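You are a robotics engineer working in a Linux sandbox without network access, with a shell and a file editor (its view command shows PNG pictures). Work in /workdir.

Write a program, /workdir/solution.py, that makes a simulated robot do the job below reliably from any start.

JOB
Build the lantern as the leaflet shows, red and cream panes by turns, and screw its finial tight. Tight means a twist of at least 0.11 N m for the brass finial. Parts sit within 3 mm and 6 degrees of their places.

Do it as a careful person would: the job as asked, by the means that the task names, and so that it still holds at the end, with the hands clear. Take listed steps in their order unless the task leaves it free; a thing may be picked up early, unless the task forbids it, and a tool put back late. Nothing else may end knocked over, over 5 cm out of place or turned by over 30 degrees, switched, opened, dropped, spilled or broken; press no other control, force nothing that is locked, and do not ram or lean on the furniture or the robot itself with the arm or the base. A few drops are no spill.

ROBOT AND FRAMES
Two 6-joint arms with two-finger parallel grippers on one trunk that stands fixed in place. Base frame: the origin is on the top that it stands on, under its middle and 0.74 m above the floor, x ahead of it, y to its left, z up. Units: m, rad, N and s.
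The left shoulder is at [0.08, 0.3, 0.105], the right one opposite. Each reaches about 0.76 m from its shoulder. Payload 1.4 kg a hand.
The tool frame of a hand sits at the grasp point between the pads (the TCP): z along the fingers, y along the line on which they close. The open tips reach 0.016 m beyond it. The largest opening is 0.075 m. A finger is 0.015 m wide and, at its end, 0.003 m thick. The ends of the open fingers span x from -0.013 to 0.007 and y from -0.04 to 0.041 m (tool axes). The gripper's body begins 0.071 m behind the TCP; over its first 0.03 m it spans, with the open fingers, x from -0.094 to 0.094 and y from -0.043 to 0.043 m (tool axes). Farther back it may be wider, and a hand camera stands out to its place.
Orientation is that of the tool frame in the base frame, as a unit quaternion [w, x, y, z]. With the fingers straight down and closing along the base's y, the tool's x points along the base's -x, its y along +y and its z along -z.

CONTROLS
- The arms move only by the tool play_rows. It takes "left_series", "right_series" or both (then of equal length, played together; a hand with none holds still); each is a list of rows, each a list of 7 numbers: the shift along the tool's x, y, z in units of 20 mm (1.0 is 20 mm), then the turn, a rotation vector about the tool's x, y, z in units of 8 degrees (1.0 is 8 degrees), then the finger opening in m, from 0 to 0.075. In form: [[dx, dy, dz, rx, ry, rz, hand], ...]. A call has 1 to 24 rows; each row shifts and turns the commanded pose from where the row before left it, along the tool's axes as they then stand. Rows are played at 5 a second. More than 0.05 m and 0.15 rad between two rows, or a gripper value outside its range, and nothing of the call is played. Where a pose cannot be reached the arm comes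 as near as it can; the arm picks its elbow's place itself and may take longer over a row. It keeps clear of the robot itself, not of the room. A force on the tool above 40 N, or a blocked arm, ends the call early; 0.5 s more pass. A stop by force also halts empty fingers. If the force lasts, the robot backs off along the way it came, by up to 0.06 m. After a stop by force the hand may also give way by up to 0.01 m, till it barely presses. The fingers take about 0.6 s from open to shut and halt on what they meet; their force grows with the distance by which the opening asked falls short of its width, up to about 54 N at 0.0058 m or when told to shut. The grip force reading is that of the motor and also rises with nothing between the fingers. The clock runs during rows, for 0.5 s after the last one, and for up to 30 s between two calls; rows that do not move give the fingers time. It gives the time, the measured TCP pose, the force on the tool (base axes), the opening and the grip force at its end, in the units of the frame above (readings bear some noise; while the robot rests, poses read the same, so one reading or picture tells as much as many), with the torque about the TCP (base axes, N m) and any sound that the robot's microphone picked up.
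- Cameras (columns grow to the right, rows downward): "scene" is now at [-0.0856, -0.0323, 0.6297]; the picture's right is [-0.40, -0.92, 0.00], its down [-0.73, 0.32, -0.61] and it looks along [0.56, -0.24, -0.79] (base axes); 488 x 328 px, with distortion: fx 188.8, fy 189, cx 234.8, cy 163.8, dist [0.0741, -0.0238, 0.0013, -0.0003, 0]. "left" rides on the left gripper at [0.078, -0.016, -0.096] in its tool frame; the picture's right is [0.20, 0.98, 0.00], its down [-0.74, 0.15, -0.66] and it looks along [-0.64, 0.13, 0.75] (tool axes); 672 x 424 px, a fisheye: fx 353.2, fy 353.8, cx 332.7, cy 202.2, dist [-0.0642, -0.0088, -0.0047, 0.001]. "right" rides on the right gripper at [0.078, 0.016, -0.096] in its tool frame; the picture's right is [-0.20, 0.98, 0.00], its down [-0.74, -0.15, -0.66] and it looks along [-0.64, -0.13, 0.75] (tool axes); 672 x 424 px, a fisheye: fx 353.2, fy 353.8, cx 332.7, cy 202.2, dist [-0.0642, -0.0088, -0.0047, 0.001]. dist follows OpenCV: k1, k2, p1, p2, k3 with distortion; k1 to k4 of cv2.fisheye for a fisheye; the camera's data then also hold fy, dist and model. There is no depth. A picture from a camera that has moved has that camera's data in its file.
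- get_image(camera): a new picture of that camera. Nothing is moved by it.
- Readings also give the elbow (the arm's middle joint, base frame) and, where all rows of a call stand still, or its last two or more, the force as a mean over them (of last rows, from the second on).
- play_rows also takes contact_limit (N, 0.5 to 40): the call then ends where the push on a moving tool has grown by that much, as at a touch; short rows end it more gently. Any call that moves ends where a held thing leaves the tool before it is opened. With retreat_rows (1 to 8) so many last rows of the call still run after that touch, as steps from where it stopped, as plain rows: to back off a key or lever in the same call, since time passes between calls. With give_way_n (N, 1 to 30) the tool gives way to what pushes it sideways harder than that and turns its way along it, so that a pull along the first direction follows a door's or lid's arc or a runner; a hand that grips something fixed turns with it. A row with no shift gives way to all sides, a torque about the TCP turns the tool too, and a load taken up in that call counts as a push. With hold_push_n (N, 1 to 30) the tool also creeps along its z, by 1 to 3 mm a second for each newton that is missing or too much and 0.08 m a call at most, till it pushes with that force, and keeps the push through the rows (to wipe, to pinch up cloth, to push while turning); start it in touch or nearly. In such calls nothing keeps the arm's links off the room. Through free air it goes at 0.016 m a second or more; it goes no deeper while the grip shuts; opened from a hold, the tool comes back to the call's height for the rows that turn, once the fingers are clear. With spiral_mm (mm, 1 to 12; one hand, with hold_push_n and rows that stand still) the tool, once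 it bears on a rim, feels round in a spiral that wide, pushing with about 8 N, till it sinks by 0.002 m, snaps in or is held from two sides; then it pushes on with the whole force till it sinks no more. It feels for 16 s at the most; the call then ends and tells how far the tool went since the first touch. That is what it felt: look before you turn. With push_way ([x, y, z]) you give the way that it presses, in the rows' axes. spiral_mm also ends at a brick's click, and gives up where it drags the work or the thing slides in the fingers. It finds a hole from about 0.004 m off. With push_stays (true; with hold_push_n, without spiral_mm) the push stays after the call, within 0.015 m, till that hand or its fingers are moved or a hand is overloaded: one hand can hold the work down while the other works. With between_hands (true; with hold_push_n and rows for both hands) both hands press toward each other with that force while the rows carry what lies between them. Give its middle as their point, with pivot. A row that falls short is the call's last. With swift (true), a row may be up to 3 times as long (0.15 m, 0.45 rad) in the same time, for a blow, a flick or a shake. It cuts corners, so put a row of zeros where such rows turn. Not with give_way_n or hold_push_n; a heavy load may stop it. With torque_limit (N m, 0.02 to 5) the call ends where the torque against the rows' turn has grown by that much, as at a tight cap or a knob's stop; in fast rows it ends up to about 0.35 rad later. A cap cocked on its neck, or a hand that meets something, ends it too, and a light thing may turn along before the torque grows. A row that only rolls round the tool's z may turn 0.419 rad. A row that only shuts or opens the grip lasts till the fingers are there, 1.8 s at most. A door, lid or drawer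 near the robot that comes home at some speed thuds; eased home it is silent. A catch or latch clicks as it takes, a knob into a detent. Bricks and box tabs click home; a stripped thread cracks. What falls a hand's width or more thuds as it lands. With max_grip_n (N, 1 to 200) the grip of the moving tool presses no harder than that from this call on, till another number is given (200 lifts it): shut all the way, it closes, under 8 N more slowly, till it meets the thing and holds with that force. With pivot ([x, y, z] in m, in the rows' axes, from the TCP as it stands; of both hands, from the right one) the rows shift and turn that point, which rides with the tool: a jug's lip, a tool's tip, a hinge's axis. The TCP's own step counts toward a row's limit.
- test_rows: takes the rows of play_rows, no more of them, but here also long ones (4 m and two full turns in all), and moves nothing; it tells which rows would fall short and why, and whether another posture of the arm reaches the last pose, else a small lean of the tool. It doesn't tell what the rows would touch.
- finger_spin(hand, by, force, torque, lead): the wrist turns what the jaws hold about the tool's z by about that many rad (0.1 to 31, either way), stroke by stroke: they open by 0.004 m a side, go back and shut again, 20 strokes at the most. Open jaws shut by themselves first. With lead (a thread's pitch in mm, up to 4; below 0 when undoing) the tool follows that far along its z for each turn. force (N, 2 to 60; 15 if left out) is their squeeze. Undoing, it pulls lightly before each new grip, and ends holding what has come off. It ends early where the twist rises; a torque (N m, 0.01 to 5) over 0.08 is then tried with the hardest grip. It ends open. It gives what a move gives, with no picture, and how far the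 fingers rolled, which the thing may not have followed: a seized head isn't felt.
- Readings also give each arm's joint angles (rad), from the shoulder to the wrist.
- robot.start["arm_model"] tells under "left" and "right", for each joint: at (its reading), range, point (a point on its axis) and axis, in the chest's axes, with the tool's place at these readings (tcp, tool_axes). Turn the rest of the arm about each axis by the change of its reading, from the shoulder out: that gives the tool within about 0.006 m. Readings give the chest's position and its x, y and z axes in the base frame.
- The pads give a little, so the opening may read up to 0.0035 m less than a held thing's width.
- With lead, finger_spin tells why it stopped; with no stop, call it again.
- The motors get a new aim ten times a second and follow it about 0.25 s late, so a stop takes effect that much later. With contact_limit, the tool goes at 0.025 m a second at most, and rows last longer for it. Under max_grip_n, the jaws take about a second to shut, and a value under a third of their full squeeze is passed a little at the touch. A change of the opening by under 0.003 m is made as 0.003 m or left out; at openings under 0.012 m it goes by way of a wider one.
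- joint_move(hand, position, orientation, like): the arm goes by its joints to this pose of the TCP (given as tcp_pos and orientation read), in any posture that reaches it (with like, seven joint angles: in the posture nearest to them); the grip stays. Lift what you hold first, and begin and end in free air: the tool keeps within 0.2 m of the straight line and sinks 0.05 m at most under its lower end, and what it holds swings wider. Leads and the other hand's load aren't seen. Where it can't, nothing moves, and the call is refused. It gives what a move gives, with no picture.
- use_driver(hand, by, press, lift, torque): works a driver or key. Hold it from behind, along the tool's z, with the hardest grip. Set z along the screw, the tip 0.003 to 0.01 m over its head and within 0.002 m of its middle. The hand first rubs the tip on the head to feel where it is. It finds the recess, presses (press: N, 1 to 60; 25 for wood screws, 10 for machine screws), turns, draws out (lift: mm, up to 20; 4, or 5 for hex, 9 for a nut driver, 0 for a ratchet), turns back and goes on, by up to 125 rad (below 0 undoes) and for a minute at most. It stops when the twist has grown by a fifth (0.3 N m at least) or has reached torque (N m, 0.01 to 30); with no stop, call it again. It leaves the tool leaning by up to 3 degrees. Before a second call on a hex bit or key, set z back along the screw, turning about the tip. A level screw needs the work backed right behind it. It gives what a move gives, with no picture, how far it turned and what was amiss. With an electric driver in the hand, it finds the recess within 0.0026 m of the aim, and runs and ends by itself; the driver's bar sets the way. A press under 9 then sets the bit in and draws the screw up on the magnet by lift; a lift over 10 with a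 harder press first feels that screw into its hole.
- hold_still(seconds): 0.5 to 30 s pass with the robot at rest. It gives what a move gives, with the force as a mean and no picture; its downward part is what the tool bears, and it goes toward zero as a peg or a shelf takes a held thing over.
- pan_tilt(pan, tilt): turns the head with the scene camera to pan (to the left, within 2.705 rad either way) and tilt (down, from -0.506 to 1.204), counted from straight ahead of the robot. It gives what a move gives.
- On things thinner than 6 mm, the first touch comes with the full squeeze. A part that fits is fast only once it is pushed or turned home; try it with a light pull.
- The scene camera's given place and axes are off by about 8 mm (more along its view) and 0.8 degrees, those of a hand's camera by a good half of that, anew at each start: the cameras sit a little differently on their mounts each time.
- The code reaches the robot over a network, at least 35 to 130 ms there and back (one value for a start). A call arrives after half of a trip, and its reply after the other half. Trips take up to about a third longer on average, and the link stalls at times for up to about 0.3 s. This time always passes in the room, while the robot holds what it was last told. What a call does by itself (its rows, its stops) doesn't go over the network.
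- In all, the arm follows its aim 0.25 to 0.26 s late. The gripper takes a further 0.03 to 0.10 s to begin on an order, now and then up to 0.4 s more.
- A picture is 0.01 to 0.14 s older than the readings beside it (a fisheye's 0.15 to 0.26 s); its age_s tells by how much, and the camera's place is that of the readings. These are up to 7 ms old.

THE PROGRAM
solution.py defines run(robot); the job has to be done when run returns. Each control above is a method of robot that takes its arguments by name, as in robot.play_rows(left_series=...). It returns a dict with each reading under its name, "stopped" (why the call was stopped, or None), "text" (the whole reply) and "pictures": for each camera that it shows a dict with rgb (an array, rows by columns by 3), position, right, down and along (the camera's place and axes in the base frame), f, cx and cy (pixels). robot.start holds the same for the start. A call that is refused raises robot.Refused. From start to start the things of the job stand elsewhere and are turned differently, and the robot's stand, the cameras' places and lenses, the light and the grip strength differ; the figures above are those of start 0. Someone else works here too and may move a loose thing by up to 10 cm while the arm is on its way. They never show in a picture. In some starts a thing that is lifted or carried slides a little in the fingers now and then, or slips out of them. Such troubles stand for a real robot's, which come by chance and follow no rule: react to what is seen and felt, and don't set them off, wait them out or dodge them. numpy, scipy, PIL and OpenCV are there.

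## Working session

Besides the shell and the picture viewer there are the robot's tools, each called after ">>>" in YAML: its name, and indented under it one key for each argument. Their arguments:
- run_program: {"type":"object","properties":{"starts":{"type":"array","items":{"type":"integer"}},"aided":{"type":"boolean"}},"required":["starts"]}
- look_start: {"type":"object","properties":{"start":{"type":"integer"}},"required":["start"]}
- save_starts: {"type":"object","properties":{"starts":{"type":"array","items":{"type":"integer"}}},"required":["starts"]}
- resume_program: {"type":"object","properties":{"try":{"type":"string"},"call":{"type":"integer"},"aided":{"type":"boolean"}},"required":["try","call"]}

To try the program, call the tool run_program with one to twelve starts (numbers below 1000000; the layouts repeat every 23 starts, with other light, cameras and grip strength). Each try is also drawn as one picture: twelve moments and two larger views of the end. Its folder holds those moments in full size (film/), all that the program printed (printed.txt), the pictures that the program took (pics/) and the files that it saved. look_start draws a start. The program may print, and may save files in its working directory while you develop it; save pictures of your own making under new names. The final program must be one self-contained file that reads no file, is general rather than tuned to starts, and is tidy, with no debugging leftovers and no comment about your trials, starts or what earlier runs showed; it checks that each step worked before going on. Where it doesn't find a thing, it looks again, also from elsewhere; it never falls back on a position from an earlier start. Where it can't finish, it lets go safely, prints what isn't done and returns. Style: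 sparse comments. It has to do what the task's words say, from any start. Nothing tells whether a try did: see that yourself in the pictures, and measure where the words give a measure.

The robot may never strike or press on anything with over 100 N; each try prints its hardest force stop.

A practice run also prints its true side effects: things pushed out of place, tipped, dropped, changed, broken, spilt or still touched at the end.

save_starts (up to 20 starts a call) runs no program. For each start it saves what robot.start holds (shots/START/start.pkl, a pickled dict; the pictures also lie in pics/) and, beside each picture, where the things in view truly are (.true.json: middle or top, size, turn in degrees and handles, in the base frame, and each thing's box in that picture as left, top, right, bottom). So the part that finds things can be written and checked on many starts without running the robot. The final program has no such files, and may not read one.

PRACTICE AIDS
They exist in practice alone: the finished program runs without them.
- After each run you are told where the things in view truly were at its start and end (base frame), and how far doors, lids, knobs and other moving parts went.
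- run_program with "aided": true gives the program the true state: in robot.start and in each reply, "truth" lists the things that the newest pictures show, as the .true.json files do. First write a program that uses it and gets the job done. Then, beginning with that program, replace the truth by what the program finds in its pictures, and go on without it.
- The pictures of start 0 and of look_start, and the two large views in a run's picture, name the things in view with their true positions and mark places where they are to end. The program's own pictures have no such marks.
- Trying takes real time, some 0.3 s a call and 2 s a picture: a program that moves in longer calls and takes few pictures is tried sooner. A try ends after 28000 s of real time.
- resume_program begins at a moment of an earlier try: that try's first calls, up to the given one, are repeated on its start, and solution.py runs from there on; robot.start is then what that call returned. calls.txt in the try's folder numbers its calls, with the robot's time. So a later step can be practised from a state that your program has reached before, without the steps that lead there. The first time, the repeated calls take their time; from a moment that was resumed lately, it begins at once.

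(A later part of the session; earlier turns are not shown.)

>>> run_program:
  starts: [0]
  aided: true

```text
start 0: the program ran to its end; ended at 994 s after 876 calls; force stops 0; side effects: ln pane3 is still touched; picture: runs/021_start0/film.png
truly, at the start (base frame, m): lantern base middle [0.372, -0.174, 0.016], turned 179.0 degrees; electric candle middle [0.133, -0.448, 0.033], turned -54.0 degrees; lantern post middle [0.207, 0.069, 0.075], turned -90.0 degrees; red silk pane middle [0.227, -0.382, 0.069], turned -90.0 degrees; lantern post middle [0.207, 0.023, 0.075], turned -90.0 degrees; cream silk pane middle [0.362, -0.382, 0.069], turned -90.0 degrees; lantern post middle [0.207, -0.023, 0.075], turned -90.0 degrees; red silk pane middle [0.272, -0.382, 0.069], turned -90.0 degrees; lantern post middle [0.253, 0.069, 0.075], turned -90.0 degrees; cream silk pane middle [0.407, -0.382, 0.069], turned -90.0 degrees; lantern post middle [0.253, 0.023, 0.075], turned -90.0 degrees; red silk pane middle [0.317, -0.382, 0.069], turned -90.0 degrees; lantern post middle [0.253, -0.023, 0.075], turned -90.0 degrees; cream silk pane middle [0.452, -0.382, 0.069], turned -90.0 degrees; lantern roof middle [0.37, 0.024, 0.034], turned -95.0 degrees; brass finial middle [0.34, -0.464, 0.012], turned -85.0 degrees
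truly, at the end (base frame, m): lantern base middle [0.324, -0.198, 0.016], turned -158.0 degrees; electric candle middle [0.324, -0.198, 0.051], turned 88.0 degrees; lantern post middle [0.267, -0.154, 0.092], turned -128.0 degrees; red silk pane middle [0.386, -0.207, 0.084], turned 82.0 degrees; lantern post middle [0.333, -0.126, 0.092], turned -128.0 degrees; cream silk pane middle [0.361, -0.148, 0.084], turned -38.0 degrees; lantern post middle [0.39, -0.17, 0.092], turned -143.0 degrees; red silk pane middle [0.3, -0.14, 0.084], turned 22.0 degrees; lantern post middle [0.257, -0.225, 0.092], turned -128.0 degrees; cream silk pane middle [0.349, -0.255, 0.097], turned 27.0 degrees; lantern post middle [0.314, -0.269, 0.092], turned -164.0 degrees; red silk pane middle [0.285, -0.247, 0.084], turned -38.0 degrees; lantern post middle [0.381, -0.242, 0.092], turned -157.0 degrees; cream silk pane middle [0.452, -0.382, 0.069], turned -90.0 degrees; lantern roof middle [0.37, 0.024, 0.034], turned -95.0 degrees; brass finial middle [0.34, -0.464, 0.012], turned -85.0 degrees
TROUBLE after 12 put pane Trouble("the pane doesn't go in")
steps 12 t994 c876
```

```bash
cd /workdir; wc -l src/*.py dev/*.py; wc runs/021_start0/trace.txt; cat src/i_build.py
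```

```text
   171 src/a_geom.py
   345 src/b_vision.py
   178 src/c_models.py
   253 src/d_arm.py
   195 src/e_find.py
   120 src/f_plan.py
   161 src/g_work.py
   102 src/h_hand.py
   206 src/i_build.py
    35 dev/e1.py
    24 dev/e10.py
    36 dev/e2.py
    31 dev/e3.py
    23 dev/e4.py
    26 dev/e5.py
    10 dev/e6.py
    67 dev/e7.py
    28 dev/e8.py
    12 dev/e9.py
    43 dev/hooks.py
    89 dev/lib0.py
    32 dev/lib1.py
    99 dev/p1.py
    10 dev/p2.py
    71 dev/trace.py
  2367 total
  206  2469 13274 runs/021_start0/trace.txt


class Lost(Trouble):
    """A part is not where it was."""

    def __init__(self, part):
        super().__init__(f"the {part.name} is not where it was")
        self.part = part


NEARBY = np.r_[2 * MM, 2 * MM, 1.2 * MM, 0.3 * DEG, 0.3 * DEG, 0.6 * DEG]
ORIGIN = np.zeros(3)


class Hand(Workplace):
    """Takes parts and seats them."""

    def best_spin(self, part, t, g):
        """The least effort of holding a part at a pose, and the turn of it that gives this."""
        grasp = GRASPS[part.name]
        room, shut = (Room(self.arm, self.solids(part), None, o) for o in (grasp.opening, grasp.width))
        return easiest([(0, s) for s in grasp.spins], lambda s: effort(room, shut, t @ s @ g, grasp.depth))

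    def best_hold(self, part, target):
        def both_ends(g):
            cost = self.best_spin(part, target, g)[0]
            return cost if np.isinf(cost) else cost + self.best_spin(part, part.pose, g)[0]

        g = easiest(GRASPS[part.name].holds, both_ends)[1]
        if g is None:
            raise Trouble(f"the hand can't get at the {part.name}")
        return self.best_spin(part, part.pose, g)[1] @ g

    def see(self, part):
        """Looks at a loose part once more; gives how far it was off."""
        pic, before = self.arm.picture(), part.pose
        f = fit(pic, part.model, before, GRASPS[part.name].spread, WIDE, self.covers(pic, part))
        if f.match < 0.4:
            raise Lost(part)
        part.leave(f.pose)
        return length(gap(before, f.pose)[:3])

    def lantern(self):
        """The base with what is built on it."""
        m = Model().include(BASE, np.eye(4))
        for part in self.parts:
            if part.host is self.base and part.name in ("post", "roof"):
                m.include(part.model, part.place)
            elif part.host is self.base:
                m.solids += [moved_solid(s, part.place) for s in part.model.solids]
        return m

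    def see_lantern(self, pic):
        built = [p for p in self.parts if self.base in (p, p.host)]
        f = fit(pic, self.lantern(), level(self.base.pose), NEARBY, WIDE, self.covers(pic, *built))
        if f.seen > 40 and f.match < 0.45:
            raise Lost(self.base)
        if f.seen > 40:
            self.base.leave(f.pose)

    def see_held(self, pic, least=0.0):
        """Finds how the part lies in the fingers; a change under least doesn't count."""
        part, t = self.held, pic.tool @ self.in_hand
        about_pads = np.eye(6)
        about_pads[:3, 3:] = skew(inv(self.in_hand)[:3, 3])
        spread = about_pads @ np.diag(np.r_[[1.5 * MM] * 3, [DEG] * 3] ** 2) @ about_pads.T
        f = fit(pic, part.model, t, spread, WIDE, self.solids() + [s for p in self.parts if p.host is part for s in p.solids()])
        if f.seen > 20 and f.match > 0.4 and length(gap(t, f.pose)[:3]) > least:
            self.in_hand = inv(pic.tool) @ f.pose

    def check_grip(self):
        if abs(self.arm.width - GRASPS[self.held.name].width) > 0.003:
            part, self.held, self.arm.load = self.held, None, 0.0
            raise Lost(part)

    def take(self, part, g):
        arm, grasp = self.arm, GRASPS[part.name]
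        self.open_to(grasp.opening)
        self.travel(way_out(arm, part.pose @ g)[-1])
        self.see(part)
        arm.sync()
        way_in = way_out(arm, part.pose @ g)[1::-1] + [shifted(part.pose @ g, Z * 0.001)]
        arm.follow([arm.motors(t)[0] for t in way_in], pace=0.25, rest=0)
        arm.steer(ORIGIN, (part.pose @ g)[:3, 3], [MM, 1.2 * MM, 1.5 * MM])
        arm.play([], rest=2)
        self.see(part)
        arm.grip(0, max_grip_n=grasp.force, rest=6)
        self.held, self.in_hand = part, inv(arm.tool) @ part.pose
        self.check_grip()
        arm.load = grasp.weight
        arm.slide(shifted(arm.tool, Z * (grasp.depth + 0.006)), step=0.004, pace=0.15)
        self.check_grip()
        self.see_held(arm.picture())

    def let_go(self, t, host=None):
        arm, grasp = self.arm, GRASPS[self.held.name]
        arm.load = 0.0
        arm.relax()
        arm.grip(grasp.width + 0.004, rest=6)
        arm.grip(grasp.opening - 0.004, rest=2)
        self.held.leave(t, host)
        self.held = None
        arm.follow([arm.motors(t)[0] for t in way_out(arm, arm.tool)], pace=0.3)

    def set_down(self, t):
        """Puts what the hand holds on the table."""
        arm = self.arm
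        self.travel(shifted(t @ inv(self.in_hand), Z * 0.018))
        self.check_grip()
        arm.slide(shifted(t @ inv(self.in_hand), Z * 0.002), step=0.004, pace=0.15, rest=0)
        arm.lower(self.in_hand[:3, 3], t[2, 3] - 0.006)
        self.let_go(arm.tool @ self.in_hand)

    def put(self, seat):
        """Brings what the hand holds to its seat on the base, and taps until it sinks in."""
        arm, part, grasp = self.arm, self.held, GRASPS[self.held.name]
        seat = seat @ self.best_spin(part, self.base.pose @ seat, inv(self.in_hand))[1]

        def over(height, aside=ORIGIN):
            return shifted(self.base.pose @ seat @ inv(self.in_hand), Z * height + aside)

        outside = 0.02 * unit(self.base.pose[:3, :3] @ seat[:3, 3] * [1, 1, 0]) if part.name == "pane" else 0.006 * Z
        self.travel(eased(arm, over(grasp.depth + 0.005, outside)))
        self.check_grip()
        if part is not self.roof:
            pic = arm.picture()
            self.see_lantern(pic)
            self.see_held(pic, 0.0 if part.name == "pane" else 1.5 * MM)
        arm.sync()
        search, tip = Search(grasp.play), self.in_hand[:3, 3]
        across = unit(over(0)[:3, 1] * [1, 1, 0])
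        axes = np.array([across, np.cross(Z, across)])

        def rim():
            return (self.base.pose @ seat)[:3, 3] + Z * grasp.depth

        def aim(aside):
            return arm.steer(tip, rim() + aside + 0.0035 * arm.arc(rim()), np.r_[grasp.play / 2, 1.6 * MM])

        for tap in range(30):
            aside = search.best() @ axes
            arm.slide(over(grasp.depth + 0.004, aside), pace=0.15, rest=0)
            if part is self.roof:
                arm.settle(over(grasp.depth + 0.0035, aside))
            elif tap % 8 == 0:
                aim(aside)
                arm.play([], rest=2)
                self.see_lantern(arm.picture())
            self.check_grip()
            if not aim(aside):
                arm.sync()
                continue
            here = apply(arm.tool, tip) - rim()
            if arm.lower(tip, rim()[2] - 0.005) and length((apply(arm.tool, tip) - rim())[:2]) < 0.007:
                break
            search.missed(axes @ (here - arm.arc(rim()) * here[2]))
        else:
            raise Trouble(f"the {part.name} doesn't go in")
        arm.slide(over(-0.001, (apply(arm.tool, tip) - rim()) * [1, 1, 0]), step=0.002, pace=0.08, rest=0)
        arm.lower(tip, rim()[2] - grasp.depth - 0.003)
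        self.let_go(seat, self.base)
        self.see_lantern(arm.picture())


class Builder(Hand):
    def handy_place(self):
        """A free place for the base at which the hand reaches all its seats with ease."""
        now, options = level(self.base.pose), []
        room = Room(self.arm, self.solids(self.base, self.candle))
        for radius, around in itertools.product(np.arange(0.23, 0.305, 0.01), np.arange(-40, 50, 2) * DEG):
            t = same_turn(flat(*(shoulder("right") + radius * bearing(around))[:2], around), now)
            clear = room.gaps(moved_balls(BASE.balls, t), table=False).min()
            options.append((abs(radius - 0.27) + 0.1 * length(gap(now, t)[:3]) + 3 * max(0.0, 0.03 - clear)
                            + max(0.0, 0.22 - length(gap(t, self.roof.pose)[:2])), t))
        return min(options, key=lambda o: o[0])[1]

    def draw_base_near(self):
        target = self.handy_place()
        self.take(self.base, self.best_hold(self.base, target))
        self.set_down(target)
        self.base.leave(level(self.base.pose))
        self.see(self.base)

    def install(self, part, seat):
        g = self.best_hold(part, self.base.pose @ seat)
        if part is self.roof:
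            self.open_to(OPEN)
            self.travel(shifted(self.base.pose @ seat @ self.best_spin(part, self.base.pose @ seat, g)[1] @ g, Z * 0.016))
            self.see_lantern(self.arm.picture())
        self.take(part, g)
        self.put(seat)

    def far_first(self, places):
        return sorted(places, key=lambda t: -radius_from("right", (self.base.pose @ t)[:3, 3]))

    def steps(self):
        yield self.install, self.candle, pose(Z * FLOOR)
        yield (self.draw_base_near,)
        posts = sorted(self.posts, key=lambda p: p.pose[1, 3] + 0.3 * p.pose[0, 3])
        for post, seat in zip(posts, self.far_first([socket_place(k) for k in range(6)])):
            yield self.install, post, seat
        for model, first in ((RED, 0), (CREAM, 1)):
            panes = [p for p in self.panes if p.model is model]
            for pane, seat in zip(panes, self.far_first([slot_place(k) for k in range(first, 6, 2)])):
                yield self.install, pane, seat
        yield self.install, self.roof, pose(Z * ROOF_Z)
```

```bash
cd /workdir; cat src/d_arm.py src/h_hand.py
```

```text
# ---------------------------------------------------------------- the arm

class Trouble(Exception):
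    """A step did not come off."""


CAMERA = {"right": pose((0.0783, 0.0162, -0.0965), rot([-0.5155, -0.632, 1.6894])),
          "left": pose((0.0783, -0.0162, -0.0965), rot([-0.5994, -0.4882, 1.3036]))}

# What differs from the readings, with its usual value and its spread.
OFFSETS, MOUNT, STAND, BACKLASH, SAG = slice(0, 6), slice(6, 12), slice(12, 15), slice(15, 21), slice(21, 25)
USUAL = np.r_[np.zeros(15), np.array([0.12, 0.05, 0.02, 0.05, 0.07, 0.12, 1.3, -1.4, 4.7, 3.8]) * DEG]
SPREAD = np.r_[0.05 * DEG, [2.5 * DEG] * 5, [5 * MM] * 3, [0.7 * DEG] * 3, 2 * MM, [1.2 * DEG] * 2,
               [0.06 * DEG] * 6, [0.8 * DEG] * 4]
STIFFNESS = np.array([80.0, 80.0, 80.0, 10.0, 10.0, 10.0])
SHAKE = np.r_[[0.6 * MM] * 3, [0.14 * DEG] * 3]
OPEN = 0.075


def jacobian(side, q, point=None):
    t, points, axes = chain(side, q)
    return np.vstack([np.cross(axes, (t[:3, 3] if point is None else point) - points).T, axes.T])


def leeway(q):
    """How far motor angles stay within their ranges; a stretched elbow leaves the wrist less pitch."""
    bend = max(q[2] - 14 * DEG, 0.1)
    return min((q - JOINT_RANGE[:, 0]).min(), (JOINT_RANGE[:, 1] - q).min(), JOINT_RANGE[3, 1] - 0.028 / bend - q[3])


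def stand_of(errors):
    z, roll, pitch = errors[STAND]
    return pose(Z * z, rot([roll, pitch, 0.0]))


class Arm:
    """One arm, with the difference between its motors' readings and its true pose."""

    def __init__(self, robot, side):
        self.robot, self.side = robot, side
        self.errors = USUAL.copy()
        self.slack = np.zeros(6)
        self.q = None
        self.read(robot.start)
        self.aim = None
        self.opening, self.load = OPEN, 0.0

    def read(self, reply):
        get = lambda name: np.array(reply[f"{self.side}_{name}"], float)
        self.pass_through(get("joint angles")[[0, 1, 3, 4, 5, 6]])
        self.reply = reply
        self.force, self.torque = get("contact_force"), get("torque")
        self.width = float(get("gripper_width"))

    def pass_through(self, q):
        if self.q is not None:
            self.slack = np.clip(self.slack - (q - self.q) / (0.15 * DEG), -1, 1)
        self.q = q

    def links(self, q, slack=0.0, errors=None, levers=None):
        errors = self.errors if errors is None else errors
        levers = jacobian(self.side, q)[2] if levers is None else levers
        return q + errors[OFFSETS] + errors[BACKLASH] * slack - np.r_[0, errors[SAG], 0] * levers

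    def tool_at(self, q, slack=0.0, errors=None, levers=None):
        errors = self.errors if errors is None else errors
        return stand_of(errors) @ forward(self.side, self.links(q, slack, errors, levers))

    def mount(self, errors=None):
        return nudged(CAMERA[self.side], (self.errors if errors is None else errors)[MOUNT])

    @property
    def tool(self):
        return self.tool_at(self.q, self.slack)

    def motors(self, tool):
        """Motor angles for a true tool pose, and how far they stay within their ranges."""
        links, room = inverse(self.side, inv(stand_of(self.errors)) @ tool)
        q = 2 * links - self.links(links)
        return q, min(room + 0.1, leeway(q))

    def picture(self, margin=4):
        pic = Picture(self.robot.get_image(camera=self.side)["pictures"][self.side])
        pic.q, pic.slack, pic.width = self.q, self.slack, self.width
        self.place(pic, margin)
        return pic

    def place(self, pic, margin=4):
        pic.tool = self.tool_at(pic.q, pic.slack)
        pic.pose = pic.tool @ self.mount()
        blind_out_hand(pic, pic.tool, pic.width, margin)

    def friction(self, q):
        """How far each command lies from its joint at ease, and how far beyond that it must go to move it."""
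        levers = jacobian(self.side, q)[2]
        return (levers * (np.array([0, 0.5, 0.9, 0, 3.7, 0]) * DEG + self.load / STIFFNESS),
                np.array([0.36, max(0.35, 3.7 * abs(levers[1])), 0.95, 0.8, 0.66, 0.8]) * DEG)

    def sync(self):
        """Makes the commanded pose known again."""
        q = np.clip(self.q + self.friction(self.q)[0], JOINT_RANGE[:, 0] + 0.01, JOINT_RANGE[:, 1] - 0.01)
        t = forward(self.side, q)
        x, y, z, w = Rotation.from_matrix(t[:3, :3]).as_quat()
        self.read(self.robot.joint_move(hand=self.side, position=t[:3, 3].tolist(), orientation=[w, x, y, z],
                                        like=np.insert(q, 2, 0.0).tolist()))
        self.aim = q

    def play(self, aims, pace=1.0, rest=3, **options):
        """Leads the command through motor angles, in rows as long as the pace allows."""
        if self.aim is None:
            self.sync()
        rows, q, last = [], self.aim, forward(self.side, self.aim)
        for aim in aims:
            aim = np.clip(aim, JOINT_RANGE[:, 0] + 0.002, JOINT_RANGE[:, 1] - 0.002)
            marks = [forward(self.side, q + (aim - q) * k / 4) for k in range(5)]
            steps = np.array([gap(a, b) for a, b in zip(marks, marks[1:])]) * 4
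            count = int(np.ceil(max(np.linalg.norm(steps[:, :3], axis=1).max() / 0.04,
                                    np.linalg.norm(steps[:, 3:], axis=1).max() / 0.135, 1e-6) / pace))
            for k in range(count):
                t = forward(self.side, q + (aim - q) * (k + 1) / count)
                d = gap(last, t)
                rows.append([*(d[:3] / 0.02), *(d[3:] / (8 * DEG)), self.opening])
                last = t
            q = aim
        rows += [[0.0] * 6 + [self.opening]] * rest
        self.aim = q
        for k in range(0, len(rows), 24):
            series = {f"{self.side}_series": [[float(v) for v in row] for row in rows[k:k + 24]]}
            self.read(self.robot.play_rows(**series, **options))
            if self.reply["stopped"] or "out of reach" in self.reply["text"]:
                self.aim = None
                return False
        return True

    def lead(self, path):
        """Commands that make the sticky joints follow motor angles."""
        aims, last, side = [], self.q, np.zeros(6)
        for q in path:
            moves = np.abs(q - last) > 0.08 * DEG
            side = np.where(moves, np.sign(q - last), side)
            last = np.where(moves, q, last)
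            ease, band = self.friction(q)
            aims.append(q + ease + side * band)
        return aims

    def follow(self, path, pace=1.0, **options):
        if self.aim is None:
            self.sync()
        aims = self.lead(path)
        for q in path[:-1]:
            self.pass_through(q)
        return self.play(aims, pace, **options)

    def slide(self, tool, step=0.01, **options):
        """Goes to a tool pose in a straight line."""
        return self.follow([self.motors(t)[0] for t in between(self.tool, tool, step)], **options)

    def inch(self, step):
        """Urges some joints on by a little, and leaves the others at ease."""
        if self.aim is None:
            self.sync()
        ease, band = self.friction(self.q)
        way = np.sign(step)
        lag = np.maximum((self.aim - self.q - ease) * way, 0.72 * band)
        return self.play([self.q + ease + way * (lag + 0.05 * DEG) + 0.7 * step], rest=0)

    def settle(self, tool, near=0.25 * DEG, tries=8):
        """Brings each joint near its angle for a tool pose."""
        goal = inverse(self.side, inv(stand_of(self.errors)) @ tool)[0]
        for _ in range(tries):
            miss = goal - self.links(self.q, self.slack)
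            miss[np.abs(miss) < near * np.array([0.6, 1.4, 1.6, 1, 1, 1])] = 0
            if not miss.any() or not self.inch(miss):
                return

    def arc(self, place):
        """The way that the shoulder alone moves a place, for each metre of height."""
        way = jacobian(self.side, self.q, place)[:3, 1]
        return way / min(way[2], -0.08) * [1, 1, 0] + Z

    def steer(self, tip, goal, near, tries=14):
        """Brings a point of the tool near a goal: across the fingers, along them, and in height."""
        across = unit(self.tool[:3, 1] * [1, 1, 0])
        axes = np.array([across, np.cross(Z, across)])
        axes = np.vstack([axes - np.outer(axes @ self.arc(goal), Z), Z]) / np.asarray(near)[:, None]
        joints, last = [0, 1, 3], 0.0
        for _ in range(tries):
            place = apply(self.tool, tip)
            miss = axes @ (goal - place)
            if max(length(miss[:2]), abs(miss[2])) < 1:
                return True
            levers = axes @ jacobian(self.side, self.q, place)[:3]
            if last * np.linalg.solve(levers[:, joints], miss)[2] < 0:
                joints[2] = 5 - joints[2]
            wanted = np.linalg.solve(levers[:, joints], miss)
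            step = np.zeros(6)
            step[joints] = wanted * (np.linalg.norm(levers[:, joints] * wanted, axis=0) > 0.55)
            last = step[joints[2]] or last
            if not self.inch(step):
                break
        return False

    def lower(self, tip, height):
        """Lets a point of the tool down lightly by the shoulder alone; false where something bears it first."""
        stalls = 0
        while apply(self.tool, tip)[2] > height:
            before = apply(self.tool, tip)[2]
            ease, band = self.friction(self.q)
            ease[1] += 1.45 * band[1] + (0.15 + 0.15 * stalls) * DEG
            moved = self.play([self.q + ease], rest=0) and before - apply(self.tool, tip)[2] > 0.0004
            stalls = 0 if moved else stalls + 1
            if stalls == 2:
                return False
        return True

    def relax(self):
        self.play([self.q + self.friction(self.q)[0]], rest=0)

    def grip(self, opening, **options):
        self.opening = opening
        self.play([], **options)
        return self.width


def between(a, b, step):
    d = gap(a, b)
    count = int(np.ceil(max(length(d[:3]), 0.15 * length(d[3:]), 1e-6) / step))
    return [nudged(a, d * (k + 1) / count) for k in range(count)]


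def calibrate(arm, sightings, fingers):
    """Fits the arm's errors to lists of (picture, fit), one for each thing that lies flat on the table."""
    sights = [(k, p, jacobian(arm.side, p.q)[2], inv(p.pose) @ same_turn(f.pose, seen[0][1].pose),
               np.linalg.inv(np.linalg.cholesky(np.linalg.inv(f.info / 4 + np.eye(6)) + np.diag(SHAKE ** 2))))
              for k, seen in enumerate(sightings) for p, f in seen]
    count = len(USUAL)

    def misses(x):
        errors, places = x[:count], [flat(*v) for v in x[count:].reshape(-1, 3)]
        mount = arm.mount(errors)
        rows = [weight @ gap(inv(arm.tool_at(p.q, p.slack, errors, levers) @ mount) @ places[k], seen)
                for k, p, levers, seen, weight in sights]
        rows = [r / (1 + r @ r / 16) ** 0.25 for r in rows]
        rows += [gap(mount, seen) / np.r_[[1.0 * MM] * 3, [0.6 * DEG] * 3] for seen in fingers]
        return np.concatenate(rows + [(errors - USUAL) / SPREAD])

    places = [np.r_[seen[0][1].pose[:2, 3], heading(seen[0][1].pose[:3, 0])] for seen in sightings]
    x = least_squares(misses, np.concatenate([arm.errors] + places), ftol=1e-3,
                      x_scale=np.r_[SPREAD, np.full(3 * len(places), 0.02)]).x
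    arm.errors = x[:count]
    return [flat(*v) for v in x[count:].reshape(-1, 3)]


# ---------------------------------------------------------------- picking and placing

def spin(a):
    return flat(0, 0, a * DEG)


def hold(height, tilt, back=0.0, yaw=0.0):
    """A tool pose in a part's axes; angles in degrees."""
    return spin(yaw) @ pose((-back, 0, height), hand_axes(0, tilt * DEG))


class Grasp:
    """How a sort of part is gripped and seated.

    holds are (cost, tool pose) choices, spins the turns that leave the part the same, depth how far it
    goes into its seat, and play how far off it may land there, across the fingers and along them.
    """

    def __init__(self, holds, spins, width, opening, force, depth, play, spread, weight=0.0):
        self.holds, self.spins = holds, [spin(a) for a in spins]
        self.width, self.opening, self.force = width, opening, force
        self.depth, self.play, self.spread, self.weight = depth, np.array(play), spread, weight


ROUND = range(0, 360, 15)
GRASPS = {
    "base": Grasp([(abs(t - 4) / 20, hold(0.0378, t)) for t in (-4, 4, 12)], ROUND,
                  0.0462, 0.062, 40, 0.012, (0, 0), ON_TABLE, 5.0),
    "candle": Grasp([(abs(t - 8) / 20, hold(0.04, t)) for t in (-8, 0, 8, 16, 24)], ROUND,
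                    0.038, 0.06, 20, 0.009, (1.2 * MM, 1.2 * MM), ON_TABLE),
    "post": Grasp([(abs(t - 10) / 20, hold(0.133, t)) for t in (2, 6, 10, 14, 18, 22, 26)], ROUND,
                  0.0126, 0.032, 45, 0.012, (1.6 * MM, 1.6 * MM), np.r_[3 * MM, 3 * MM, MM, DEG, DEG, DEG]),
    "pane": Grasp([(abs(t - 10) / 20 + 30 * (0.122 - h), hold(h, t, 0.004, 90))
                   for t in (0, 5, 10, 15, 20, 25) for h in (0.122, 0.116)], (0, 180),
                  0.005, 0.026, 50, 0.012, (0.6 * MM, 1.1 * MM), np.r_[3 * MM, 3 * MM, MM, 0.3 * DEG, 2 * DEG, 1.5 * DEG]),
    "roof": Grasp([(abs(t - 20) / 20, hold(0.056, t, 0, yaw)) for t in (14, 20, 26, 32) for yaw in (0, 15, 30, 45)],
                  range(0, 360, 60), 0.0296, 0.05, 50, 0.012, (1.5 * MM, 1.5 * MM), ON_TABLE, 2.0),
}


class Search:
    """Where a seat may lie from where it was seen, given the taps that missed it."""
    STEP = 0.2 * MM

    def __init__(self, play):
        steps = np.arange(-30, 31) * self.STEP
        self.grid, self.play = np.stack(np.meshgrid(steps, steps, indexing="ij"), -1), play
        far = ((self.grid / [0.7 * MM, 1.2 * MM]) ** 2).sum(-1)
        self.odds = np.exp(-far / 2) + 0.05 * np.exp(-far / 12)

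    def hits(self, at):
        return 0.85 * np.exp(-0.7 * (((self.grid - at) / self.play) ** 2).sum(-1) ** 2)

    def missed(self, at):
        self.odds *= 1 - self.hits(at)

    def best(self):
        merit = cv2.filter2D(self.odds, -1, self.hits(0.0), borderType=cv2.BORDER_CONSTANT)
        return self.grid[np.unravel_index(merit.argmax(), merit.shape)]


def eased(arm, tool):
    """The tool pose, leaned as little as the joints need to get there."""
    axis = bearing(bearing_from(arm.side, tool[:3, 3]) - 90 * DEG)
    leaned = [turned(tool, axis * a * DEG, tool[:3, 3]) for a in (0, 2, -2, 4, -4, 6, -6, 8, 10, 12, 14, 16)]
    return next((t for t in leaned if arm.motors(t)[1] > 0.02), tool)


def way_out(arm, tool):
    return [eased(arm, shifted(tool, Z * h)) for h in (0.012, 0.024, 0.036)]


def strain(room, tools):
    """How near tool poses come to the arm's limits and to other things; infinite where they fail."""
    solved = [room.arm.motors(t) for t in tools]
    spare = min(s for _, s in solved)
    if spare < 0.005:
        return np.inf
    clear = min(room.clearance(q) for q, _ in solved)
    if clear < 0.0015:
        return np.inf
    q = solved[0][0]
    return (max(0.0, 0.05 / spare - 0.5) + max(0.0, 0.008 / clear - 0.7) + 0.1 * abs(q[5])
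            + 2 * max(0.0, 62 * DEG - q[2]))


def easiest(options, strain_of):
    """Of (cost, option) pairs, the least sum of cost and strain, and its option."""
    best = (np.inf, None)
    for cost, option in sorted(options, key=lambda o: o[0]):
        if cost >= best[0]:
            break
        best = min(best, (cost + strain_of(option), option), key=lambda b: b[0])
    return best


def effort(room, shut, tool, depth):
    """The strain of coming to a part with open fingers, and of lifting it out of its fit with shut ones."""
    near = strain(room, [tool, shifted(tool, Z * (depth + 0.005))])
    return near if np.isinf(near) else near + 0.5 * (strain(room, way_out(room.arm, tool)) + strain(shut, [tool]))
```

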